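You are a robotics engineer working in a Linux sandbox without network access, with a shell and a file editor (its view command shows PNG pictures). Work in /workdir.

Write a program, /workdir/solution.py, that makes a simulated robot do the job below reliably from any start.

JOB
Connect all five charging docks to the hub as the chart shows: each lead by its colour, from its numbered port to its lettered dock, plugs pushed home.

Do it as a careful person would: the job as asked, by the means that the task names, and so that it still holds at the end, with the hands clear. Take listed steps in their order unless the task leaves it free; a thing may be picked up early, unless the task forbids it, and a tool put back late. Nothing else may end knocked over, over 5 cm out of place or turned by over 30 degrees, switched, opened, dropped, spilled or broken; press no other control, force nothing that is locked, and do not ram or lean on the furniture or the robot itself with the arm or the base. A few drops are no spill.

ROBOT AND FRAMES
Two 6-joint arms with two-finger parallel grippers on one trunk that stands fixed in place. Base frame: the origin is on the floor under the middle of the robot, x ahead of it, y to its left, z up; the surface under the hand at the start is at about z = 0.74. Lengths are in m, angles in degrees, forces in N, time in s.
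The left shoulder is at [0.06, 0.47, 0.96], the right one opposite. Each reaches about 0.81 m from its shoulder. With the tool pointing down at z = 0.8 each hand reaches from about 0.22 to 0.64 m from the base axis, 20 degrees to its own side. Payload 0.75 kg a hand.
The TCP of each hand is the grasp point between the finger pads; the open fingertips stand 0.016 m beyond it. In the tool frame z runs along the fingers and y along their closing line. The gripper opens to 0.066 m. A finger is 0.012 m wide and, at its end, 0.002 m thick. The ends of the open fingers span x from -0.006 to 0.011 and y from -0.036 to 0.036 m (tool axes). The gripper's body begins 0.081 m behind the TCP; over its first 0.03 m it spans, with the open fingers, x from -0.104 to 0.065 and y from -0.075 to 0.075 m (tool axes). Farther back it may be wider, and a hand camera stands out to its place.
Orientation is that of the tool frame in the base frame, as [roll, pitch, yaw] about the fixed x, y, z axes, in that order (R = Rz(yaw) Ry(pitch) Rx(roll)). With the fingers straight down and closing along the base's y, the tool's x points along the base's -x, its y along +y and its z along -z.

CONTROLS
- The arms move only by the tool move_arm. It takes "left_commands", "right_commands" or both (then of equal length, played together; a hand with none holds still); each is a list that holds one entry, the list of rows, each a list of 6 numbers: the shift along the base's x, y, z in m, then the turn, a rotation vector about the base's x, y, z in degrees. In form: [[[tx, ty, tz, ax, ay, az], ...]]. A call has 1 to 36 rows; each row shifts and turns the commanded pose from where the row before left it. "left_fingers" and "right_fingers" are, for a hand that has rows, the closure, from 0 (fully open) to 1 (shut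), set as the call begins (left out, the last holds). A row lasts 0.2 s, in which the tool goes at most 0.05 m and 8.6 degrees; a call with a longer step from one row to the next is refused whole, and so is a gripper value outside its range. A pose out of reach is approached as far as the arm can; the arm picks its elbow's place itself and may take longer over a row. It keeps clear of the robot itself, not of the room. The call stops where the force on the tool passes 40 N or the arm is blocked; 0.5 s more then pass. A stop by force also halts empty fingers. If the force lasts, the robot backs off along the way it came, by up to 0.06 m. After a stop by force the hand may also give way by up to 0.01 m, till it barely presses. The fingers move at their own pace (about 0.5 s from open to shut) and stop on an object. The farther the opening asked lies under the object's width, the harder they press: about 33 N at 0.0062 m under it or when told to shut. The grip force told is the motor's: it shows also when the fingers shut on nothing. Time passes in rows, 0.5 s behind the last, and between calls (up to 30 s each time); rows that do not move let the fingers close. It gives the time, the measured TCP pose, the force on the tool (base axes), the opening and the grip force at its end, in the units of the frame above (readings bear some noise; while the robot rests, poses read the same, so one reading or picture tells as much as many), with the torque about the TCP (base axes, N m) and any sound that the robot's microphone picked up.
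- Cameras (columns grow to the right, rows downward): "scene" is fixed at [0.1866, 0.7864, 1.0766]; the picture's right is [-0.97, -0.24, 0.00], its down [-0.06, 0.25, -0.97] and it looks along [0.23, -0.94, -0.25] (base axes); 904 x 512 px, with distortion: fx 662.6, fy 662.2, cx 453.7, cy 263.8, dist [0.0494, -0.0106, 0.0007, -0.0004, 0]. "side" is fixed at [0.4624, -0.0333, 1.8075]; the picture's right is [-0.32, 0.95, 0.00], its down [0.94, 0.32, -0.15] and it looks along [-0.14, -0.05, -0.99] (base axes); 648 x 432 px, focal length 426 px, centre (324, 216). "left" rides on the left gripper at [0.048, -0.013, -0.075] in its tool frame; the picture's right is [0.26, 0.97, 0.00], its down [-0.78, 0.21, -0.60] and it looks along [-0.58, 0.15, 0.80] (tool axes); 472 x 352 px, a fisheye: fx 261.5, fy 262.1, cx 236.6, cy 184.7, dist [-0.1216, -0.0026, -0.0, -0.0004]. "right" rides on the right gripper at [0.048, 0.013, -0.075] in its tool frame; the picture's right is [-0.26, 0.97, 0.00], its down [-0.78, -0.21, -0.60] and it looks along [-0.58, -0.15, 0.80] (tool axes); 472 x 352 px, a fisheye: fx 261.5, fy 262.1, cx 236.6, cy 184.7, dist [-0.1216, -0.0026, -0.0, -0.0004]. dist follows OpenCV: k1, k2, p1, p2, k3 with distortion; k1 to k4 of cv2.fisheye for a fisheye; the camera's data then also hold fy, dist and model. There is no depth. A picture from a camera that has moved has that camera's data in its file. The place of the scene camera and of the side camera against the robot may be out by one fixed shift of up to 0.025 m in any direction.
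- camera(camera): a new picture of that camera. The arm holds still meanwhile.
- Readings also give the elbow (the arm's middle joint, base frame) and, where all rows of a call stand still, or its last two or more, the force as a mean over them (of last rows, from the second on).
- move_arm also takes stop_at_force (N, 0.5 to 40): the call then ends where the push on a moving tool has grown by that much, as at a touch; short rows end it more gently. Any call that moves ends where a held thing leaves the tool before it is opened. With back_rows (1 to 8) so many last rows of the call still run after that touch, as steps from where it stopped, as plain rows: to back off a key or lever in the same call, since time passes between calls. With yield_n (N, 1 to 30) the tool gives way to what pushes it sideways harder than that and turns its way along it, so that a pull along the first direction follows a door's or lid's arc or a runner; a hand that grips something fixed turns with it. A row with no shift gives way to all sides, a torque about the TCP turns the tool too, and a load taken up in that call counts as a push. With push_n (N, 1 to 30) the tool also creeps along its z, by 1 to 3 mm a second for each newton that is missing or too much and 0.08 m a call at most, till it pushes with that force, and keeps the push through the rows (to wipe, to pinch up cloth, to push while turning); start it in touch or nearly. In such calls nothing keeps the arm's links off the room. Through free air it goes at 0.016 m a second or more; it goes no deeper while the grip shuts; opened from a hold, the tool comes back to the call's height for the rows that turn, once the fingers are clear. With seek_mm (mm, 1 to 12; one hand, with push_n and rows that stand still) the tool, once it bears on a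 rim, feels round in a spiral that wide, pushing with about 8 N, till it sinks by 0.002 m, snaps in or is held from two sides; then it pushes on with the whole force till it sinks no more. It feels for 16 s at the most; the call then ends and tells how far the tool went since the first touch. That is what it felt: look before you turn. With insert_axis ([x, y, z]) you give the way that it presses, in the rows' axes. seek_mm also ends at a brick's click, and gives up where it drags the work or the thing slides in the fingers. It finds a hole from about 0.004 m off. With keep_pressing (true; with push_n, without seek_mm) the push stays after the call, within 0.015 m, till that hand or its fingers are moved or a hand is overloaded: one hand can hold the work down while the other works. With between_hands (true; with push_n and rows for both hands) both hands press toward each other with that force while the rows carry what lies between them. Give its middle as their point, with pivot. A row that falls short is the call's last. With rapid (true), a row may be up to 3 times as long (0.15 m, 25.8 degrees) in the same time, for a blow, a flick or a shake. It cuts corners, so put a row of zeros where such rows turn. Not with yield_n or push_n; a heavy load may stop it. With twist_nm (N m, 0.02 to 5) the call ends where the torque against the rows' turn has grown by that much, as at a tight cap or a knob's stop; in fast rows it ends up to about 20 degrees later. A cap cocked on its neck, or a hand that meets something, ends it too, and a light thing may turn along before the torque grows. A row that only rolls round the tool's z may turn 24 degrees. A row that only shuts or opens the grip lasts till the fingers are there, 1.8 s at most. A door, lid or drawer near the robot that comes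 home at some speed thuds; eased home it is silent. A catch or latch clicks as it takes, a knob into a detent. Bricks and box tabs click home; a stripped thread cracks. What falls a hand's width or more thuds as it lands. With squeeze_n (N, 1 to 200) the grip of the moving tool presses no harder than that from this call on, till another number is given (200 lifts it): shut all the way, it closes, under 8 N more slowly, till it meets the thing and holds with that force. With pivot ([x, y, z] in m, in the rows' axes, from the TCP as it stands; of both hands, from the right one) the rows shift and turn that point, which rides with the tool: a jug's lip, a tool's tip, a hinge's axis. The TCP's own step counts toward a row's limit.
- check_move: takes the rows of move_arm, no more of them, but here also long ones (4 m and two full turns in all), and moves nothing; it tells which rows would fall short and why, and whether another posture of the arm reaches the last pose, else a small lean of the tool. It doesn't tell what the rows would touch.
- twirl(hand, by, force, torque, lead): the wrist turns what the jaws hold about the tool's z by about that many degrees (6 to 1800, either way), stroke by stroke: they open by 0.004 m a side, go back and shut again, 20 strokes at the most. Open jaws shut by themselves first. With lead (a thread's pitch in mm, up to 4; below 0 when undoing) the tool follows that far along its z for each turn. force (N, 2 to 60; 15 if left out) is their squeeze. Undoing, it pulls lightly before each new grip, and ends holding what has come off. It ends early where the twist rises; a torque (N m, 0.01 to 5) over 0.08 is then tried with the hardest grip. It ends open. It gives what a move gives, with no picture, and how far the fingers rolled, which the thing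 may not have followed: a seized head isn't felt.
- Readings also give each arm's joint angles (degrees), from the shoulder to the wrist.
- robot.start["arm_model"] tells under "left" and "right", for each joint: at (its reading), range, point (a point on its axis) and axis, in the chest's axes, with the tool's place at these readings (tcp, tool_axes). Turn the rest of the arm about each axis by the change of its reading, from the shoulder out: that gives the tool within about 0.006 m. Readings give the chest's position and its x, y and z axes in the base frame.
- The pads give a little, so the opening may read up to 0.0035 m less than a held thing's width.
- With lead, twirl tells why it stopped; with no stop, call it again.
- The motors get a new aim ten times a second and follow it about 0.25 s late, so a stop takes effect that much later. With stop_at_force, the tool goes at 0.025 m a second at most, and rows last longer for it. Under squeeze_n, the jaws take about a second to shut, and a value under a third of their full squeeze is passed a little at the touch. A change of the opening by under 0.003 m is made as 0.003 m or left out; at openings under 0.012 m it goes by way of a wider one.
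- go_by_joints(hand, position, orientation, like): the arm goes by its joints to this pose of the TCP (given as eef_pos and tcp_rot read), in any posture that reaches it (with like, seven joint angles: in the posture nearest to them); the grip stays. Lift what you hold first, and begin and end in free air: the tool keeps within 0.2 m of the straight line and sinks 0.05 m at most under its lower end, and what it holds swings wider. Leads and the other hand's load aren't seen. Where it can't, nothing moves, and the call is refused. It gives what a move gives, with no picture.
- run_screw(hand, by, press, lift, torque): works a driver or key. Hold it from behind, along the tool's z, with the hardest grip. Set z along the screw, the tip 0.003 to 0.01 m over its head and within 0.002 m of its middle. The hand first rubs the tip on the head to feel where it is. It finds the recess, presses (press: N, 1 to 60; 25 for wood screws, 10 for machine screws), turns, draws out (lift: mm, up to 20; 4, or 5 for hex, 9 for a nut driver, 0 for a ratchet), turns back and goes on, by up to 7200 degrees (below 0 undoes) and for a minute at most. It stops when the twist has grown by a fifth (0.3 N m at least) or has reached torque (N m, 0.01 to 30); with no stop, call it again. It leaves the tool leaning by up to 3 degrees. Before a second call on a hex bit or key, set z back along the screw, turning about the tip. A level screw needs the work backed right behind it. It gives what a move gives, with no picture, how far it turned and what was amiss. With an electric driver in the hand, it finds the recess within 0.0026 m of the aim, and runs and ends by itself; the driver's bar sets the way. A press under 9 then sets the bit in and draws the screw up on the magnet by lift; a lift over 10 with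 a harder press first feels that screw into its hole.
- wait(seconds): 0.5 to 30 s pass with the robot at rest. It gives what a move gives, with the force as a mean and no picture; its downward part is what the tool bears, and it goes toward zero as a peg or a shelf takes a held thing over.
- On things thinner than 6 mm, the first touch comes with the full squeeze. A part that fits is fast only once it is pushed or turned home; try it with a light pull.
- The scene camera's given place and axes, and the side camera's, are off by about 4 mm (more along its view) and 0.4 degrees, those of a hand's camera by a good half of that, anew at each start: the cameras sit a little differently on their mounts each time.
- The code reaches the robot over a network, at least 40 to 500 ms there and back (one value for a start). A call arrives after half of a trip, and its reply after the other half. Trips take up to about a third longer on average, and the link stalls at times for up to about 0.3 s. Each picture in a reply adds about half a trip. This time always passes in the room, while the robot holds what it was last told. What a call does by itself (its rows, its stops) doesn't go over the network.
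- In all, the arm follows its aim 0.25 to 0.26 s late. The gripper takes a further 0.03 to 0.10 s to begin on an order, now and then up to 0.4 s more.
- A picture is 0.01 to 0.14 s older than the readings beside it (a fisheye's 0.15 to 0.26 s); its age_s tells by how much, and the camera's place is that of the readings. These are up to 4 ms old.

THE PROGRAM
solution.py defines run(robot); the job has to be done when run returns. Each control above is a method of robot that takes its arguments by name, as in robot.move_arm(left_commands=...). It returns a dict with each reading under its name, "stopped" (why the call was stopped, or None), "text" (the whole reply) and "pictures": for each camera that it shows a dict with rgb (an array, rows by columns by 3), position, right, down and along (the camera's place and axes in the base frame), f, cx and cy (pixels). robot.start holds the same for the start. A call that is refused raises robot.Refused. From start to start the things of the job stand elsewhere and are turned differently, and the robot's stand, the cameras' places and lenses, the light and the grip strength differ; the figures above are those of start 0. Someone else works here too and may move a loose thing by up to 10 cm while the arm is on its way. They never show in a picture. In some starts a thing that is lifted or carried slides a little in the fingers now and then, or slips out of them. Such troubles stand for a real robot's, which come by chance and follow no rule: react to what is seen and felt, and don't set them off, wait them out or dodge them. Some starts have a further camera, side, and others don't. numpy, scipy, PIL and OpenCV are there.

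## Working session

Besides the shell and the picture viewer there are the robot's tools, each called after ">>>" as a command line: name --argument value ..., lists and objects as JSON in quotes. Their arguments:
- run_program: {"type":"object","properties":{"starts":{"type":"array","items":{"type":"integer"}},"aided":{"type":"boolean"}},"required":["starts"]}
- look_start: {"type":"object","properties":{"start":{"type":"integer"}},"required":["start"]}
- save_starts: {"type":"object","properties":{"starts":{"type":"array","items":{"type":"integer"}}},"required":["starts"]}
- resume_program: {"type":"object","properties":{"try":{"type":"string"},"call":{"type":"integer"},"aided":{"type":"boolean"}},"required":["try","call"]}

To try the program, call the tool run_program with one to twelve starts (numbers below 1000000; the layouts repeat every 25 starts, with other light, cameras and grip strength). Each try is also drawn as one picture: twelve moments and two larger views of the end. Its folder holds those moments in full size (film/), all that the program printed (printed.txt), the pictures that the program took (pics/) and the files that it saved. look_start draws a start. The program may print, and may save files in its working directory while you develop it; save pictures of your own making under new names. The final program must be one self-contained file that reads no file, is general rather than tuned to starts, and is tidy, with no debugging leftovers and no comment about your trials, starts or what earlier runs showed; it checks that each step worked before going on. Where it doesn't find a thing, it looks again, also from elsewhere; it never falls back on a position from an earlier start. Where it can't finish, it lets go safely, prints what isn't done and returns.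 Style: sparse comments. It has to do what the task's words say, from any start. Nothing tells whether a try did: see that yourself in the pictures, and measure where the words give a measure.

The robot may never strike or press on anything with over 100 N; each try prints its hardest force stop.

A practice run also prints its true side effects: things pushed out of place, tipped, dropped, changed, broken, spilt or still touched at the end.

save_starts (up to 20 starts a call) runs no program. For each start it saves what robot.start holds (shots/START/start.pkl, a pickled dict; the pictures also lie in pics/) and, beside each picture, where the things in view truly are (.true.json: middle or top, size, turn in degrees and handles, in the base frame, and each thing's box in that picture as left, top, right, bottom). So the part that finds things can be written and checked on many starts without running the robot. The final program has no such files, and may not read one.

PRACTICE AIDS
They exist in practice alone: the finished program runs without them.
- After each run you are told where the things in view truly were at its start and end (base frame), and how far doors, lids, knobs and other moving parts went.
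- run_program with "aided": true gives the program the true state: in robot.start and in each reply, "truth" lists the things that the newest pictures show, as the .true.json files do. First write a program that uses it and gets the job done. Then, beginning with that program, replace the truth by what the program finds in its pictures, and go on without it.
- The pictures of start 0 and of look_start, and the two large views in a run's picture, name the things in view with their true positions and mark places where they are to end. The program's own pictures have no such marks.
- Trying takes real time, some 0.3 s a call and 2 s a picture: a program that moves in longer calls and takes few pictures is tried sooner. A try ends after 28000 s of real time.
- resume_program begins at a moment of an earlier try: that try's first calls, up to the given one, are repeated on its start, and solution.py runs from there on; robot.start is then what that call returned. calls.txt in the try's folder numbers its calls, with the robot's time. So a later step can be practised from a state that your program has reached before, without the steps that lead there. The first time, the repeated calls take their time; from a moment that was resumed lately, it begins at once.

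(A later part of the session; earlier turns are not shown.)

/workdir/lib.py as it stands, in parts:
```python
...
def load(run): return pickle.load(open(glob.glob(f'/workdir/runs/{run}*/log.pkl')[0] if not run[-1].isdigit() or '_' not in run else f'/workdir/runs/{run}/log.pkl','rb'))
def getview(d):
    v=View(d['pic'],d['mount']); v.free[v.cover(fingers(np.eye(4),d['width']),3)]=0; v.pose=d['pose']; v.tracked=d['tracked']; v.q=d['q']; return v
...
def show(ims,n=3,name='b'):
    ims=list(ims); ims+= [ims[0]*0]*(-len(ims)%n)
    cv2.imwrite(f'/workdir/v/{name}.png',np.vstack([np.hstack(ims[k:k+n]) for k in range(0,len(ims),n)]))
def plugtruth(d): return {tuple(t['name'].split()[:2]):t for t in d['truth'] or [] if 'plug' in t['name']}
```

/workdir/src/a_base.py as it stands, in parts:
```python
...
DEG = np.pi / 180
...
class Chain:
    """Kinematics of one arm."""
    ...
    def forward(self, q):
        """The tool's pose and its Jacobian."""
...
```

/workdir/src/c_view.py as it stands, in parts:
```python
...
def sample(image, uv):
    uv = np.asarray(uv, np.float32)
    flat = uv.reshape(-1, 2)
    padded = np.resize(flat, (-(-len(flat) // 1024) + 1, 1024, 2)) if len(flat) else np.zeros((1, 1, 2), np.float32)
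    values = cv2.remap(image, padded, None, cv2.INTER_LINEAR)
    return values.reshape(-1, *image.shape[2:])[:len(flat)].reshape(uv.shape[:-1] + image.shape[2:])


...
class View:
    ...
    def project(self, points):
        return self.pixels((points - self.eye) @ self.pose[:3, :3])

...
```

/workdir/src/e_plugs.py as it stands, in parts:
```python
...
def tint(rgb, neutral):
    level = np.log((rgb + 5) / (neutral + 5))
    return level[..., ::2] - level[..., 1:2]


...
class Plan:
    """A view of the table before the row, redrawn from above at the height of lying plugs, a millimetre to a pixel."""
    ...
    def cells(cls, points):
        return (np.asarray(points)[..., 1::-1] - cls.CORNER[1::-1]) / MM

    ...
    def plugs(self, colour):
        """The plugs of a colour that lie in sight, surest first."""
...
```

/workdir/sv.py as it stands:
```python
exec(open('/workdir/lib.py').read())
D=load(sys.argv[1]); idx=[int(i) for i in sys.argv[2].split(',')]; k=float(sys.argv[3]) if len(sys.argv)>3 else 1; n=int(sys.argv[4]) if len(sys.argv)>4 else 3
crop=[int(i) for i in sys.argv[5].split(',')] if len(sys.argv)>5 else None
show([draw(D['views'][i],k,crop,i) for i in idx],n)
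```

>>> run_program --starts '[3,12]' --aided true

```text
start 3: the program ran to its end; ended at 97 s after 68 calls; force stops 0; side effects: none; picture: runs/013_start3/film.png
truly, at the start (base frame, m): red lead middle [0.259, 0.095, 0.743]; red flat plug middle [0.384, 0.104, 0.745], turned -106.0 degrees; red round plug middle [0.357, 0.019, 0.746], turned -108.0 degrees; blue lead middle [0.346, -0.32, 0.744]; blue flat plug middle [0.472, -0.34, 0.745], turned -120.0 degrees; blue round plug middle [0.424, -0.414, 0.746], turned -122.0 degrees; yellow lead middle [0.357, 0.081, 0.742]; yellow flat plug middle [0.475, 0.104, 0.745], turned -104.0 degrees; yellow round plug middle [0.468, 0.014, 0.746], turned -100.0 degrees; green lead middle [0.36, 0.344, 0.742]; green flat plug middle [0.482, 0.375, 0.745], turned -97.0 degrees; green round plug middle [0.471, 0.286, 0.746], turned -97.0 degrees; white lead middle [0.34, -0.256, 0.742]; white flat plug middle [0.437, -0.175, 0.745], turned -72.0 degrees; white round plug middle [0.465, -0.261, 0.746], turned -73.0 degrees; docked battery middle [0.572, -0.175, 0.805], turned -90.0 degrees
truly, at the end (base frame, m): red lead middle [0.259, 0.095, 0.743]; red flat plug middle [0.384, 0.104, 0.745], turned -106.0 degrees; red round plug middle [0.357, 0.019, 0.746], turned -108.0 degrees; blue lead middle [0.346, -0.32, 0.744]; blue flat plug middle [0.472, -0.34, 0.745], turned -120.0 degrees; blue round plug middle [0.424, -0.414, 0.746], turned -122.0 degrees; yellow lead middle [0.357, 0.081, 0.742]; yellow flat plug middle [0.475, 0.104, 0.745], turned -104.0 degrees; yellow round plug middle [0.468, 0.014, 0.746], turned -100.0 degrees; green lead middle [0.36, 0.344, 0.742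]; green flat plug middle [0.482, 0.375, 0.745], turned -97.0 degrees; green round plug middle [0.471, 0.286, 0.746], turned -97.0 degrees; white lead middle [0.34, -0.256, 0.742]; white flat plug middle [0.437, -0.175, 0.745], turned -72.0 degrees; white round plug middle [0.465, -0.261, 0.746], turned -73.0 degrees; docked battery middle [0.572, -0.355, 0.805], turned -90.0 degrees

start 12: the program ran to its end; ended at 88 s after 68 calls; force stops 0; side effects: none; picture: runs/013_start12/film.png
truly, at the start (base frame, m): red lead middle [0.257, 0.182, 0.743]; red flat plug middle [0.372, 0.227, 0.745], turned -92.0 degrees; red round plug middle [0.374, 0.121, 0.746], turned -98.0 degrees; blue lead middle [0.29, -0.289, 0.742]; blue flat plug middle [0.409, -0.249, 0.745], turned -92.0 degrees; blue round plug middle [0.405, -0.339, 0.746], turned -92.0 degrees; yellow lead middle [0.348, 0.11, 0.742]; yellow flat plug middle [0.435, 0.198, 0.745], turned -70.0 degrees; yellow round plug middle [0.474, 0.117, 0.746], turned -67.0 degrees; green lead middle [0.327, 0.439, 0.742]; green flat plug middle [0.452, 0.443, 0.745], turned -109.0 degrees; green round plug middle [0.423, 0.358, 0.746], turned -109.0 degrees; white lead middle [0.338, -0.047, 0.742]; white flat plug middle [0.463, -0.039, 0.745], turned -107.0 degrees; white round plug middle [0.437, -0.125, 0.746], turned -107.0 degrees; docked battery middle [0.572, -0.075, 0.805], turned -90.0 degrees
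truly, at the end (base frame, m): red lead middle [0.257, 0.182, 0.743]; red flat plug middle [0.372, 0.227, 0.745], turned -92.0 degrees; red round plug middle [0.374, 0.121, 0.746], turned -98.0 degrees; blue lead middle [0.29, -0.289, 0.742]; blue flat plug middle [0.409, -0.249, 0.745], turned -92.0 degrees; blue round plug middle [0.405, -0.339, 0.746], turned -92.0 degrees; yellow lead middle [0.348, 0.11, 0.742]; yellow flat plug middle [0.435, 0.198, 0.745], turned -70.0 degrees; yellow round plug middle [0.474, 0.117, 0.746], turned -67.0 degrees; green lead middle [0.327, 0.439, 0.742]; green flat plug middle [0.452, 0.443, 0.745], turned -109.0 degrees; green round plug middle [0.423, 0.358, 0.746], turned -109.0 degrees; white lead middle [0.338, -0.047, 0.742]; white flat plug middle [0.463, -0.039, 0.745], turned -107.0 degrees; white round plug middle [0.437, -0.125, 0.746], turned -107.0 degrees; docked battery middle [0.572, 0.35, 0.805], turned -90.0 degrees
```

```bash
cd /workdir; cat > m3.py <<'E'
exec(open('lib.py').read())
np.set_printoptions(precision=2,suppress=True,linewidth=200,floatmode='fixed',sign='+')
for run in ('013_start3','013_start12'):
    D=load(run); ch={s:Chain(D['start'],s) for s in ('left','right')}
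    for l in D['log'][:32] if run.endswith('12') else D['log'][32:48]:
        c=ch[l['side']]; d=(c.forward(l['q'])[0]-c.forward(l['q0'])[0])[:3,3]*1000
        print(l['side'][0],l['tag'],(l['aim']-l['aim0'])[:5]/DEG,(l['q']-l['q0'])[:5]/DEG,d.round(1))
E
python3 m3.py | sed 's/0\./ ./g; s/+ /+/g; s/- /-/g'
```

```text
r f2 [-.17 +.25 -.49 +.09 +.16] [-.22 +.28 -.59 +.12 +.21] [+2.50 -.10 +.20]
r f6 [-.51 +.77 -1.52 +.28 +.52] [-.60 +.88 -1.78 +.34 +.64] [+7.00 -.00 +.30]
r f1 [-.08 +.13 -.26 +.05 +.09] [-.01 +.04 -.09 +.01 +.04] [+.20 +.10 -.00]
r f1 [-.08 +.13 -.26 +.05 +.09] [-.08 +.03 -.08 +.03 +.02] [+.70 -.30 +.10]
r b7 [+.59 -.91 +1.78 -.33 -.61] [-.05 +.03 +.69 -.08 -.39] [-1.10 -2.20 -3.90]
r b7 [+.60 -.90 +1.77 -.33 -.61] [+.51 -.17 +1.72 -.25 -.50] [-7.70 -2.20 -7.20]
r b7 [+.60 -.86 +1.70 -.32 -.57] [+.59 -.75 +1.38 -.37 -.43] [-6.10 +.50 +.60]
r f7 [-.60 +.86 -1.71 +.32 +.58] [+.06 -.10 -.10 -.04 +.09] [+.00 +.70 +1.50]
r f7 [-.60 +.86 -1.71 +.32 +.58] [-.39 +.07 -2.18 +.45 +.92] [ +7.30  +4.30 +1 .40]
r f7 [-.60 +.91 -1.79 +.33 +.61] [-.71 +.87 -1.72 +.35 +.55] [+7.80 -.80 +.10]
r f2 [-.16 +.22 -.40 +.26 +.11] [-.09 +.39 -.47 +.22 -.00] [+2.10 +.80 -.80]
r f2 [-.16 +.22 -.40 +.26 +.11] [-.27 +.30 -.26 +.16 +.03] [+1.60 -1.20 -1.10]
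r f2 [-.16 +.22 -.41 +.26 +.12] [-.13 +.34 -.57 +.48 +.05] [+2.50 +1.00 -.20]
r f2 [-.16 +.22 -.41 +.26 +.12] [+.01 +.06 -.39 +.16 +.38] [+1.30 +.50 +1.00]
r f2 [-.16 +.22 -.41 +.25 +.12] [-.23 +.10 -.20 +.12 -.08] [+1.80 -.60 +.20]
r f6 [-.47 +.68 -1.24 +.75 +.37] [-.56 +.73 -1.14 +.86 +.27] [+5.70 -.70 -.80]
l f2 [-.17 +.24 -.48 +.09 +.16] [-.18 +.21 -.38 +.16 -.07] [+1.90 -.40 -.20]
l f2 [-.17 +.25 -.48 +.09 +.16] [-.12 +.27 -.61 -.00 +.23] [+2.10 -.50 +.50]
l f2 [-.17 +.25 -.49 +.09 +.16] [-.13 +.28 -.58 +.10 +.24] [+1.80 -.40 +.20]
l f2 [-.17 +.25 -.49 +.09 +.17] [-.25 +.14 -.27 +.06 +.07] [+2.30 +1.00 +.00]
l f2 [-.17 +.26 -.50 +.09 +.17] [-.19 +.20 -.30 +.24 -.05] [+1.60 -.00 -.60]
l f6 [-.51 +.78 -1.54 +.28 +.53] [-.56 +.68 -1.30 +.29 +.33] [+6.10 +.50 -.20]
l f1 [-.08 +.13 -.26 +.05 +.09] [-.04 +.21 -.44 +.08 +.17] [+.90 -.70 +.10]
l f1 [-.08 +.13 -.26 +.05 +.09] [-.15 +.06 -.20 +.06 +.08] [+1.40 +.50 +.40]
l b7 [+.59 -.92 +1.81 -.33 -.63] [+.00 +.04 +.73 -.12 -.39] [-1.50 +2.10 -4.20]
l b7 [+.59 -.91 +1.79 -.33 -.62] [+.47 -.09 +1.76 -.39 -.66] [-7.10 +2.50 -8.10]
l b7 [+.60 -.87 +1.71 -.32 -.59] [+.60 -.80 +1.44 -.26 -.39] [-6.60 -.50 +.70]
l f7 [-.60 +.87 -1.72 +.32 +.59] [+.02 -.04 -.54 +.06 +.22] [+1.20 -2.00 +3.20]
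l f7 [-.60 +.88 -1.74 +.32 +.60] [-.54 +.03 -1.60 +.25 +.53] [+7.70 -1.80 +8.00]
l f7 [-.59 +.92 -1.81 +.33 +.63] [-.63 +.72 -1.45 +.41 +.52] [+6.50 +.90 +.10]
l f2 [-.17 +.22 -.40 +.26 +.11] [-.09 +.38 -.70 +.35 +.25] [+2.80 -1.10 -.00]
l f2 [-.16 +.22 -.40 +.26 +.11] [-.24 +.32 -.47 +.31 +.03] [+2.50 +.10 -.40]
l f2 [-.16 +.22 -.40 +.26 +.11] [-.14 +.29 -.56 +.19 +.28] [+2.50 -.10 +.10]
l f2 [-.16 +.22 -.41 +.25 +.12] [-.36 +.28 -.14 +.05 -.23] [+1.80 +1.60 -1.30]
l f2 [-.16 +.22 -.41 +.26 +.12] [+.02 +.08 -.43 +.32 +.32] [+1.40 -1.00 +1.00]
l f6 [-.47 +.67 -1.24 +.75 +.37] [-.43 +.77 -1.36 +.70 +.43] [+6.30 -.40 -.20]
l f1 [-.08 +.11 -.21 +.12 +.06] [-.24 +.04 -.09 +.34 +.03] [+.80 +1.20 -.10]
l f1 [-.08 +.11 -.21 +.12 +.06] [-.04 +.16 -.23 -.10 -.01] [+1.30 -.30 -.10]
l b7 [+.54 -.79 +1.45 -.87 -.43] [-.06 -.04 +.17 -.15 +.06] [-.70 +1.30 -.50]
l b7 [+.54 -.79 +1.45 -.87 -.43] [+.40 -.32 +1.59 -1.03 -.54] [-8.10 +2.00 -4.00]
l b7 [+.56 -.77 +1.43 -.89 -.42] [+.65 -.80 +1.44 -.92 -.54] [-7.00 -.90 +.30]
l f7 [-.56 +.77 -1.43 +.90 +.42] [+.06 -.06 -.39 +.63 +.27] [+1.10 -1.70 +1.70]
l f7 [-.56 +.77 -1.43 +.88 +.42] [-.43 +.41 -1.31 +.59 +.29] [+7.30 -1.10 +2.50]
l f7 [-.55 +.79 -1.45 +.87 +.43] [-.60 +.76 -1.31 +.75 +.35] [+6.70 +.70 -.30]
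r f2 [-.17 +.24 -.48 +.09 +.16] [-.29 +.15 -.18 +.03 -.26] [+2.80 -.60 -.40]
r f2 [-.17 +.25 -.48 +.09 +.16] [-.16 +.20 -.49 +.01 +.14] [+2.20 +.20 +.60]
r f2 [-.17 +.25 -.49 +.09 +.16] [-.14 +.30 -.50 +.08 +.14] [+1.80 +.20 -.40]
r f2 [-.17 +.25 -.50 +.09 +.17] [-.14 +.31 -.79 +.15 +.40] [+2.10 +.70 +.90]
```

```bash
cd /workdir; awk '/\[view/{v=$2} /^the|!!/{print v": "$0}' runs/012_start12/printed.txt | sed "s/the //; s/ lead's//; s/ plug//; s/ via None//" | uniq -f1 | cut -c1-95 | head -42; grep -n -B1 -A1 'force\b.*N\|stopp' runs/012_start12/printed.txt | grep -v 'down err' | grep -i 'N\b' | head -5 | cut -c1-260; python3 sv.py 012_start12 40,44,48,52,56,64,82,86,106,150,170,178 0.85 4
```

```text
8: white flat 5 left 34 from [468. -43. 745.] -15
23: white flat does not go into its socket
23: yellow round C left 22 from [477. 114. 746.] 24 via [375.  50. 746.]
27: green flat 3 left 15 from [457. 442. 745.] -17
37: left arm was stopped: stopped in row 6 (left hand): the force on the tool passed its limit 
37: yellow flat 1 left 22 from [438. 193. 745.] 21
45: white round E right 22 from [ 441. -128.  746.] -25
48: white round does not show from close by
48: green round D left 15 from [428. 353. 746.] -21 via [360.  25. 746.]
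50: green round does not show from close by
50: yellow round C right 22 from [375.  50. 746.] 0
51: yellow round has to be taken another way
51: yellow round C left 22 from [393.  36. 746.] -20 via [375.  50. 746.]
55: yellow round C right 22 from [375.  50. 746.] 0
56: yellow round has to be taken another way
56: yellow round C left 22 from [383.  42. 746.] -16 via [375.  50. 746.]
60: yellow round C right 22 from [375.  50. 746.] 0
61: yellow round has to be taken another way
61: red round A left 22 from [378. 119. 746.] -8
66: yellow round C left 22 from [379.  45. 746.] -20 via [375.  50. 746.]
70: yellow round C right 22 from [375.  50. 746.] 0
71: yellow round has to be taken another way
71: white flat 5 left 28 from [431.  16. 745.] -1
76: white round E right 22 from [ 441. -128.  746.] -25
79: white round does not show from close by
79: yellow round C left 22 from [376.  46. 746.] -32 via [360.  50. 746.]
83: blue flat 4 right 22 from [ 412. -254.  745.] -5 via [390.  -37.5 745. ]
87: blue round B right 22 from [ 407. -342.  746.] -5 via [345.  -12.5 746. ]
91: blue flat 4 left 22 from [390.  -37.5 745. ] 0
106: blue flat does not go into its socket
106: blue round B left 22 from [348. -10. 746.] 19
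107: blue round is not where it was
107: blue round B left 22 from [397.  11. 746.] -36
112: blue flat 4 left 22 from [425.  57. 745.] 11
113: blue flat is not where it was
113: blue flat 4 left 22 from [410. 105. 745.] -72
128: blue flat does not go into its socket
128: red flat 2 left 22 from [380. 228. 745.] -80
131: grip on the red flat is not right
131: yellow round C left 22 from [363.  47. 746.] -32 via [375.   0. 746.]
135: yellow round C right 22 from [375.   0. 746.] 0
150: yellow round does not go into its socket
153:    push 25 [ 8.   0.6 -1.1] [-0.3  0.9 -0.9]  stopped in row 3 (left hand): the arm was blocked; the commanded pose is now the measured one
154:the left arm was stopped: stopped in row 6 (left hand): the force on the tool passed its limit at 40 N (the readings are from after the stop); the commanded pose is now the measured one
566:    push 25 [ 4.3 -0.4  1.6] [ 0.6  1.1 -0.5]  stopped in row 3 (right hand): the arm was blocked; the commanded pose is now the measured one
576:    push 25 [4.3 2.5 7.7] [0.5 0.5 1. ]  stopped in row 3 (right hand): the arm was blocked; the commanded pose is now the measured one
586:    push 25 [4.3 2.1 4. ] [ 0.4  1.7 -0.3]  stopped in row 3 (right hand): the arm was blocked; the commanded pose is now the measured one
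```

View /workdir/v/b.png

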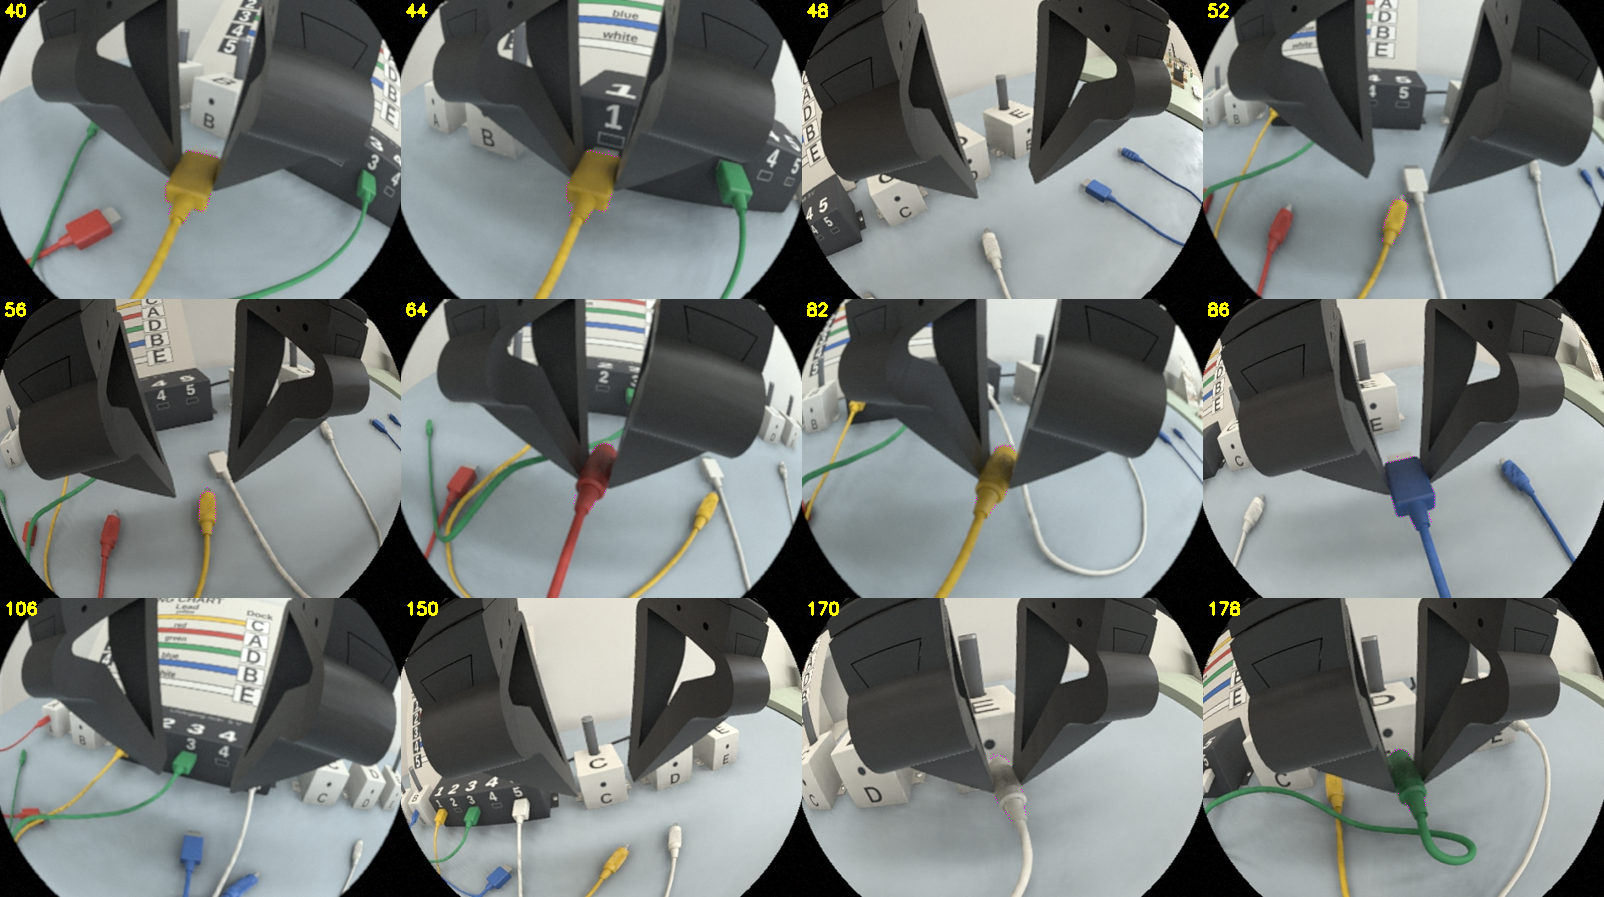

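```bash
cd /workdir; cat >> lib.py <<'E'
def getplan(d):
    v=getview(d); pl=d['places']; st=[b+p for part,p in zip([Hub]+[Dock]*5,pl) for b in part.BODIES]; return Plan(v,pl[:,0].min(),st)
E
python3 - <<'E'
exec(open('lib.py').read())
ims=[]
for run,i in (('012_start12',47),('012_start12',48),('012_start12',78),('012_start3',132),('012_start12',9),('012_start3',14)):
    d=load(run)['views'][i]; P=getplan(d); v=P.view
    t=[t for k,t in plugtruth(d).items() if k[0]=='white']; t=min(t,key=lambda t:np.linalg.norm(t['centre']-v.eye)); c,r=Plan.cells(np.array(t['centre'])).astype(int); sl=np.s_[r-50:r+35,c-30:c+50]
    a=sample(v.rgb,v.project(Plan.GRID[sl])); sh=tint(a,P.neutral); w=np.array(TINTS['white']); share=sh@w/(w@w)
    g=lambda x:np.dstack([np.clip(x,0,1)*255]*3)
    ims.append(cv2.resize(np.hstack([a[...,::-1],g(share/1.5),g(a[...,0]/P.neutral[0]-0.5),g(P.colours['white'][sl])]).astype(np.uint8),None,fx=2.5,fy=2.5,interpolation=cv2.INTER_NEAREST)[::-1,::-1])
    print(run,i,P.neutral,[(s.kind,round(float(s.score),2)) for s in P.plugs('white')])
show(ims,2)
E
```

```text
012_start12 47 [144.4 152.3 153.8] [('round', 0.72)]
012_start12 48 [157.9 166.6 166.9] [('round', 0.89)]
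012_start12 78 [139.3 147.3 148.6] [('round', 0.64)]
012_start3 132 [155.  156.8 152.2] [('round', 0.68)]
012_start12 9 [137.9 151.9 157.4] [('flat', 0.89), ('round', 0.85)]
012_start3 14 [138.8 139.3 134.5] [('flat', 0.81)]
```

View /workdir/v/b.png

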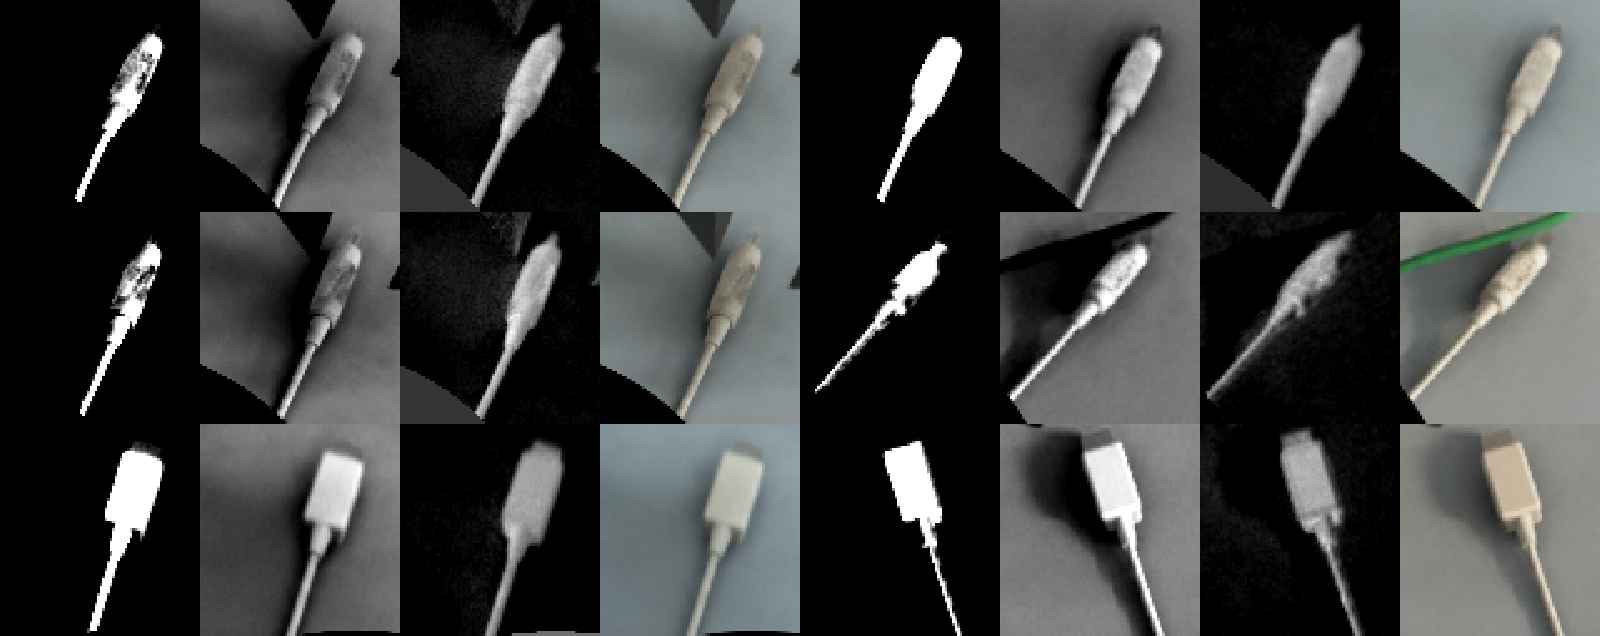

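```bash
cd /workdir; ls; wc -l src/*; cat build.py; cat src/a_base.py src/b_arm.py
```

```text
a1.py
a2.py
b1.py
b2.py
build.py
cam.py
dev.py
e1.py
e2.py
e3.py
e4.py
ev.py
exp_base.py
f1.py
f2.py
ins.py
kin.py
lib.py
m1.py
m2.py
m3.py
pics
poses004.pkl
poses004b.pkl
probe_base.py
runs
s1.py
s2.py
s3.py
shots
solution.py
src
start0
sv.py
t1.py
t2.py
t3.py
t4.py
t5.py
trk0.py
v
views011.pkl
  135 src/a_base.py
  125 src/b_arm.py
  174 src/c_view.py
  242 src/d_bench.py
  191 src/e_plugs.py
   87 src/f_read.py
  188 src/g_place.py
  178 src/h_hand.py
  127 src/i_job.py
 1447 total
import glob,sys
s=''.join(open(f).read() for f in sorted(glob.glob('/workdir/src/[a-z]_*.py')))
if 'final' in sys.argv: s=''.join(l for l in s.splitlines(True) if not l.rstrip().endswith('# dev'))
else: s+=open('/workdir/dev.py').read()
open('/workdir/solution.py','w').write(s); compile(s,'solution.py','exec'); print(len(s.splitlines()),'lines')
"""Connects the five charging docks to the hub as the chart shows, guided by the two hand cameras."""
import cv2
import numpy as np
from scipy.ndimage import gaussian_filter1d
from scipy.optimize import linear_sum_assignment
from scipy.spatial.transform import Rotation

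MM = 0.001
DEG = np.pi / 180
TABLE = 0.74
X, Y, Z = np.eye(3)


class Trouble(Exception):
    """A step did not work out."""


class Moved(Trouble):
    """A plug no longer lies as it did when the step was planned."""


# ---------------------------------------------------------------- geometry

def rot(vector):
    return cv2.Rodrigues(np.array(vector, float))[0]


def rotvec(matrix):
    return Rotation.from_matrix(matrix).as_rotvec()


def frame(place=(0, 0, 0), turn=np.eye(3)):
    pose = np.eye(4)
    pose[:3, :3], pose[:3, 3] = turn, place
    return pose


def from_axes(place, axes):
    u, _, vt = np.linalg.svd(np.transpose(axes))
    return frame(place, u @ vt)


def inverse(pose):
    return frame(-pose[:3, 3] @ pose[:3, :3], pose[:3, :3].T)


def transform(pose, points):
    return np.asarray(points) @ pose[:3, :3].T + pose[:3, 3]


def shifted(pose, by):
    return frame(pose[:3, 3] + by, pose[:3, :3])


def twist(start, end):
    return np.r_[end[:3, 3] - start[:3, 3], rotvec(end[:3, :3] @ start[:3, :3].T)]


def twisted(pose, by):
    return frame(pose[:3, 3] + by[:3], rot(by[3:]) @ pose[:3, :3])


def heading(pose):
    return np.arctan2(pose[1, 0], pose[0, 0])


def tool_pose(place, yaw=0.0, pitch=0.0):
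    """Fingers down, leaning ahead by pitch, with the camera behind them."""
    return frame(place, rot(yaw * Z) @ rot(-pitch * Y) @ np.diag([-1.0, 1.0, -1.0]))


def facing(tool):
    return np.arctan2(-tool[0, 1], tool[1, 1])


def unit(vectors):
    return vectors / (np.linalg.norm(vectors, axis=-1, keepdims=True) + 1e-12)


def ramp(value, low, high):
    return np.clip((value - low) / (high - low), 0, 1)


class Chain:
    """Kinematics of one arm."""
    JOINTS = [0, 1, 3, 4, 5, 6]
    REACH = 0.588

    def __init__(self, start, side):
        model = start["arm_model"][side]
        chest = from_axes(start["chest position"], start["chest axes"])
        self.zero = np.radians(model["at"])[self.JOINTS]
        self.limits = np.radians(model["range"])[self.JOINTS]
        self.points = transform(chest, np.array(model["point"])[self.JOINTS])
        self.axes = unit(np.array(model["axis"])[self.JOINTS]) @ chest[:3, :3].T
        self.tool = chest @ from_axes(model["tcp"], model["tool_axes"])
        self.wrist = transform(inverse(self.tool), self.points[4])

    def forward(self, q):
        """The tool's pose and its Jacobian."""
        turn, shift, axes, points = np.eye(3), np.zeros(3), [], []
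        for axis, point, angle in zip(self.axes, self.points, q - self.zero):
            axes.append(turn @ axis)
            points.append(turn @ point + shift)
            turn = turn @ rot(axis * angle)
            shift = points[-1] - turn @ point
        pose = frame(shift, turn) @ self.tool
        return pose, np.vstack([np.cross(axes, pose[:3, 3] - points).T, np.transpose(axes)])

    def solve(self, pose, q):
        q = np.array(q)
        for _ in range(40):
            now, jacobian = self.forward(q)
            error = twist(now, pose)
            if np.abs(error).max() < 1e-6:
                break
            step = np.linalg.solve(jacobian.T @ jacobian + 1e-6 * np.eye(6), jacobian.T @ error)
            q += step * min(1, 0.5 / np.abs(step).max())
        if q[4] < 0:
            q[3:] = q[3] + np.pi, -q[4], q[5] + np.pi
        return (q + np.pi) % (2 * np.pi) - np.pi

    def stretch(self, pose):
        return np.linalg.norm(transform(pose, self.wrist) - self.points[1])

    def leeway(self, pose, q):
        """How far the posture is from full stretch, joint limits and a straight wrist; below 0 is unusable."""
        stretch = (self.REACH - self.stretch(pose)) / 0.03
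        if stretch < 0:
            return stretch
        q = self.solve(pose, q)
        if np.abs(twist(self.forward(q)[0], pose)).max() > 1e-4:
            return -1.0
        limit = np.minimum(q - self.limits[:, 0], self.limits[:, 1] - q).min()
        return min(stretch, (limit - 6 * DEG) / (15 * DEG), (q[4] - 12 * DEG) / (15 * DEG))


# ---------------------------------------------------------------- arm

class Arm:
    """Drives one soft arm to poses as its motors read them, making up for friction and sag."""
    PLAY = np.radians([0.28, 0.68, 0.42, 0.14, 0.07, 0.26])
    STIFFNESS = np.array([1.25, 3.5, 3.5, 1.2, 4.0, 1.0]) / DEG
    SCATTER = np.radians([0.1, 0.17, 0.22, 0.3, 0.25, 0.35])
    OPEN = 0.066

    def __init__(self, robot, side):
        self.robot, self.side = robot, side
        self.sign = 1 if side == "left" else -1
        self.chain = Chain(robot.start, side)
        self.sense(robot.start)
        self.aim = self.q.copy()
        self.nominal = self.mount = inverse(self.pose) @ picture_pose(robot.start["pictures"][side])
        self.droop = np.r_[0, 0, 8 * MM, np.radians([0, -0.5, 0, -0.95, -0.3, 0])]
        self.droop_cov = np.diag(np.r_[np.full(3, 3 * MM), np.radians([1, 1, 0.5, 0.3, 0.3, 0.2])] ** 2)
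        self.rest = self.chain.solve(tool_pose((0.35, 0.25 * self.sign, 0.95), 0, 15 * DEG), self.q)

    def sense(self, reply):
        def reading(name):
            return reply[f"{self.side}_{name}"]
        turn = Rotation.from_euler("xyz", reading("tcp_rot"), degrees=True).as_matrix()
        self.pose = frame(reading("eef_pos"), turn)
        self.q = self.chain.solve(self.pose, np.radians(reading("joint angles"))[Chain.JOINTS])
        self.width, self.force = reading("width"), np.array(reading("wrist_force"))
        self.stopped = reply.get("stopped")
        self.snapped = any("heard" in line and "snap" in line for line in reply.get("text", "").splitlines())

    def droop_terms(self, q):
        """Joint offsets from the aim, per unit of a fixed pose offset and of gravity's sag."""
        pose, jacobian = self.chain.forward(q)
        terms = np.zeros((6, 9))
        terms[:, :6] = np.linalg.solve(jacobian.T @ jacobian + 1e-5 * np.eye(6), jacobian.T)
        terms[:, 3:6] = terms[:, 3:6] @ pose[:3, :3]
        terms[[1, 2, 4], [6, 7, 8]] = jacobian[2, [1, 2, 4]] / [0.4, 0.4, 0.1]
        return terms

    def aim_for(self, q, way, push=np.zeros(3)):
        """The aim that leaves the joints at q when they come along way, pressing with the force push."""
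        load = self.chain.forward(q)[1][:3].T @ push / self.STIFFNESS
        return q - self.droop_terms(q) @ self.droop + np.clip(way / (0.1 * DEG), -1, 1) * self.PLAY + load

    def send(self, aims, opening=None, still=0, **options):
        rows, last = [], self.chain.forward(self.aim)[0]
        for aim in aims:
            pose = self.chain.forward(aim)[0]
            step = twist(last, pose)
            count = int(max(np.linalg.norm(step[:3]) / 0.048, np.linalg.norm(step[3:]) / (8.3 * DEG))) + 1
            rows += [np.r_[step[:3], step[3:] / DEG] / count] * count
            last = pose
        rows = np.array(rows + [np.zeros(6)] * still)
        if opening is not None:
            options[f"{self.side}_fingers"] = float(1 - opening / self.OPEN)
        for part in np.array_split(rows, -(-len(rows) // 36)):
            reply = self.robot.move_arm(**{f"{self.side}_commands": [part.tolist()]}, **options)
            self.sense(reply)
            if self.stopped or "commanded pose is now" in reply["text"]:
                self.stopped = self.stopped or "out of reach"
                self.aim = self.q.copy()
                self.droop[:6] = 0
                self.droop_cov[:6, :6] += np.diag(np.r_[np.full(3, 2 * MM), np.full(3, 0.5 * DEG)] ** 2)
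                return
        if aims:
            self.aim = aims[-1]

    def learn(self, way):
        moved = np.abs(way) > 0.1 * DEG
        terms = self.droop_terms(self.q)[moved]
        error = (self.q - self.aim + np.sign(way) * self.PLAY)[moved] - terms @ self.droop
        self.droop_cov += np.diag(np.r_[np.full(3, 0.25 * MM), np.full(3, 0.05 * DEG), np.zeros(3)] ** 2)
        spread = terms @ self.droop_cov @ terms.T + np.diag(self.SCATTER[moved] ** 2)
        if error @ np.linalg.solve(spread, error) < 60:
            gain = self.droop_cov @ terms.T @ np.linalg.inv(spread)
            self.droop = self.droop + gain @ error
            self.droop_cov = self.droop_cov - gain @ terms @ self.droop_cov

    def move(self, *poses, step=0.035, opening=None, still=0, free=True):
        """Goes through the poses in straight lines, slowing toward the last."""
        path, last = [self.q], self.pose
        for pose in poses:
            if self.chain.stretch(pose) > Chain.REACH + 0.008:
                raise Trouble("a pose is out of reach")
            change = twist(last, pose)
            rows = max(np.linalg.norm(change[:3]) / step, np.linalg.norm(change[3:]) / (6.5 * DEG))
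            easing = pose is poses[-1] and rows > 1.5
            count = int(rows * (1.5 if easing else 1)) + 1
            for t in np.arange(1, count + 1) / count:
                path.append(self.chain.solve(twisted(last, change * (t * t * (3 - 2 * t) if easing else t)), path[-1]))
            last = pose
        aims, way = [], np.zeros(6)
        for before, q in zip(path, path[1:]):
            way = q - before + np.clip(way, -0.1 * DEG, 0.1 * DEG) * (np.abs(q - before) < 0.1 * DEG)
            aims.append(self.aim_for(q, way))
        self.send(aims, opening, still)
        if self.stopped:
            raise Trouble(f"the {self.side} arm was stopped: {self.stopped}")
        if free:
            self.learn(way if len(aims) > 1 else self.q - path[0])

    def press(self, pose, push):
        """Holds the pose and presses with the force push."""
        q = self.chain.solve(pose, self.q)
        way = np.linalg.lstsq(self.chain.forward(q)[1], np.r_[unit(push) * 2 * MM, 0, 0, 0], rcond=1e-3)[0]
        aim = self.aim_for(q, way, push)
        self.send([(self.aim + aim) / 2, aim], still=1)

    def grip(self, opening):
        self.send([], opening, still=1)

    def picture(self):
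        return self.robot.camera(camera=self.side)["pictures"][self.side]

    def view(self):
        """A new picture with the joint angles it belongs to; the fingers are masked."""
        picture = self.picture()
        view = View(picture, self.mount)
        self.pose = picture_pose(picture) @ inverse(self.nominal)
        self.q = self.chain.solve(self.pose, self.q)
        view.arm, view.q = self, self.q
        view.free[view.cover(fingers(np.eye(4), self.width), 3)] = 0
        return view
```

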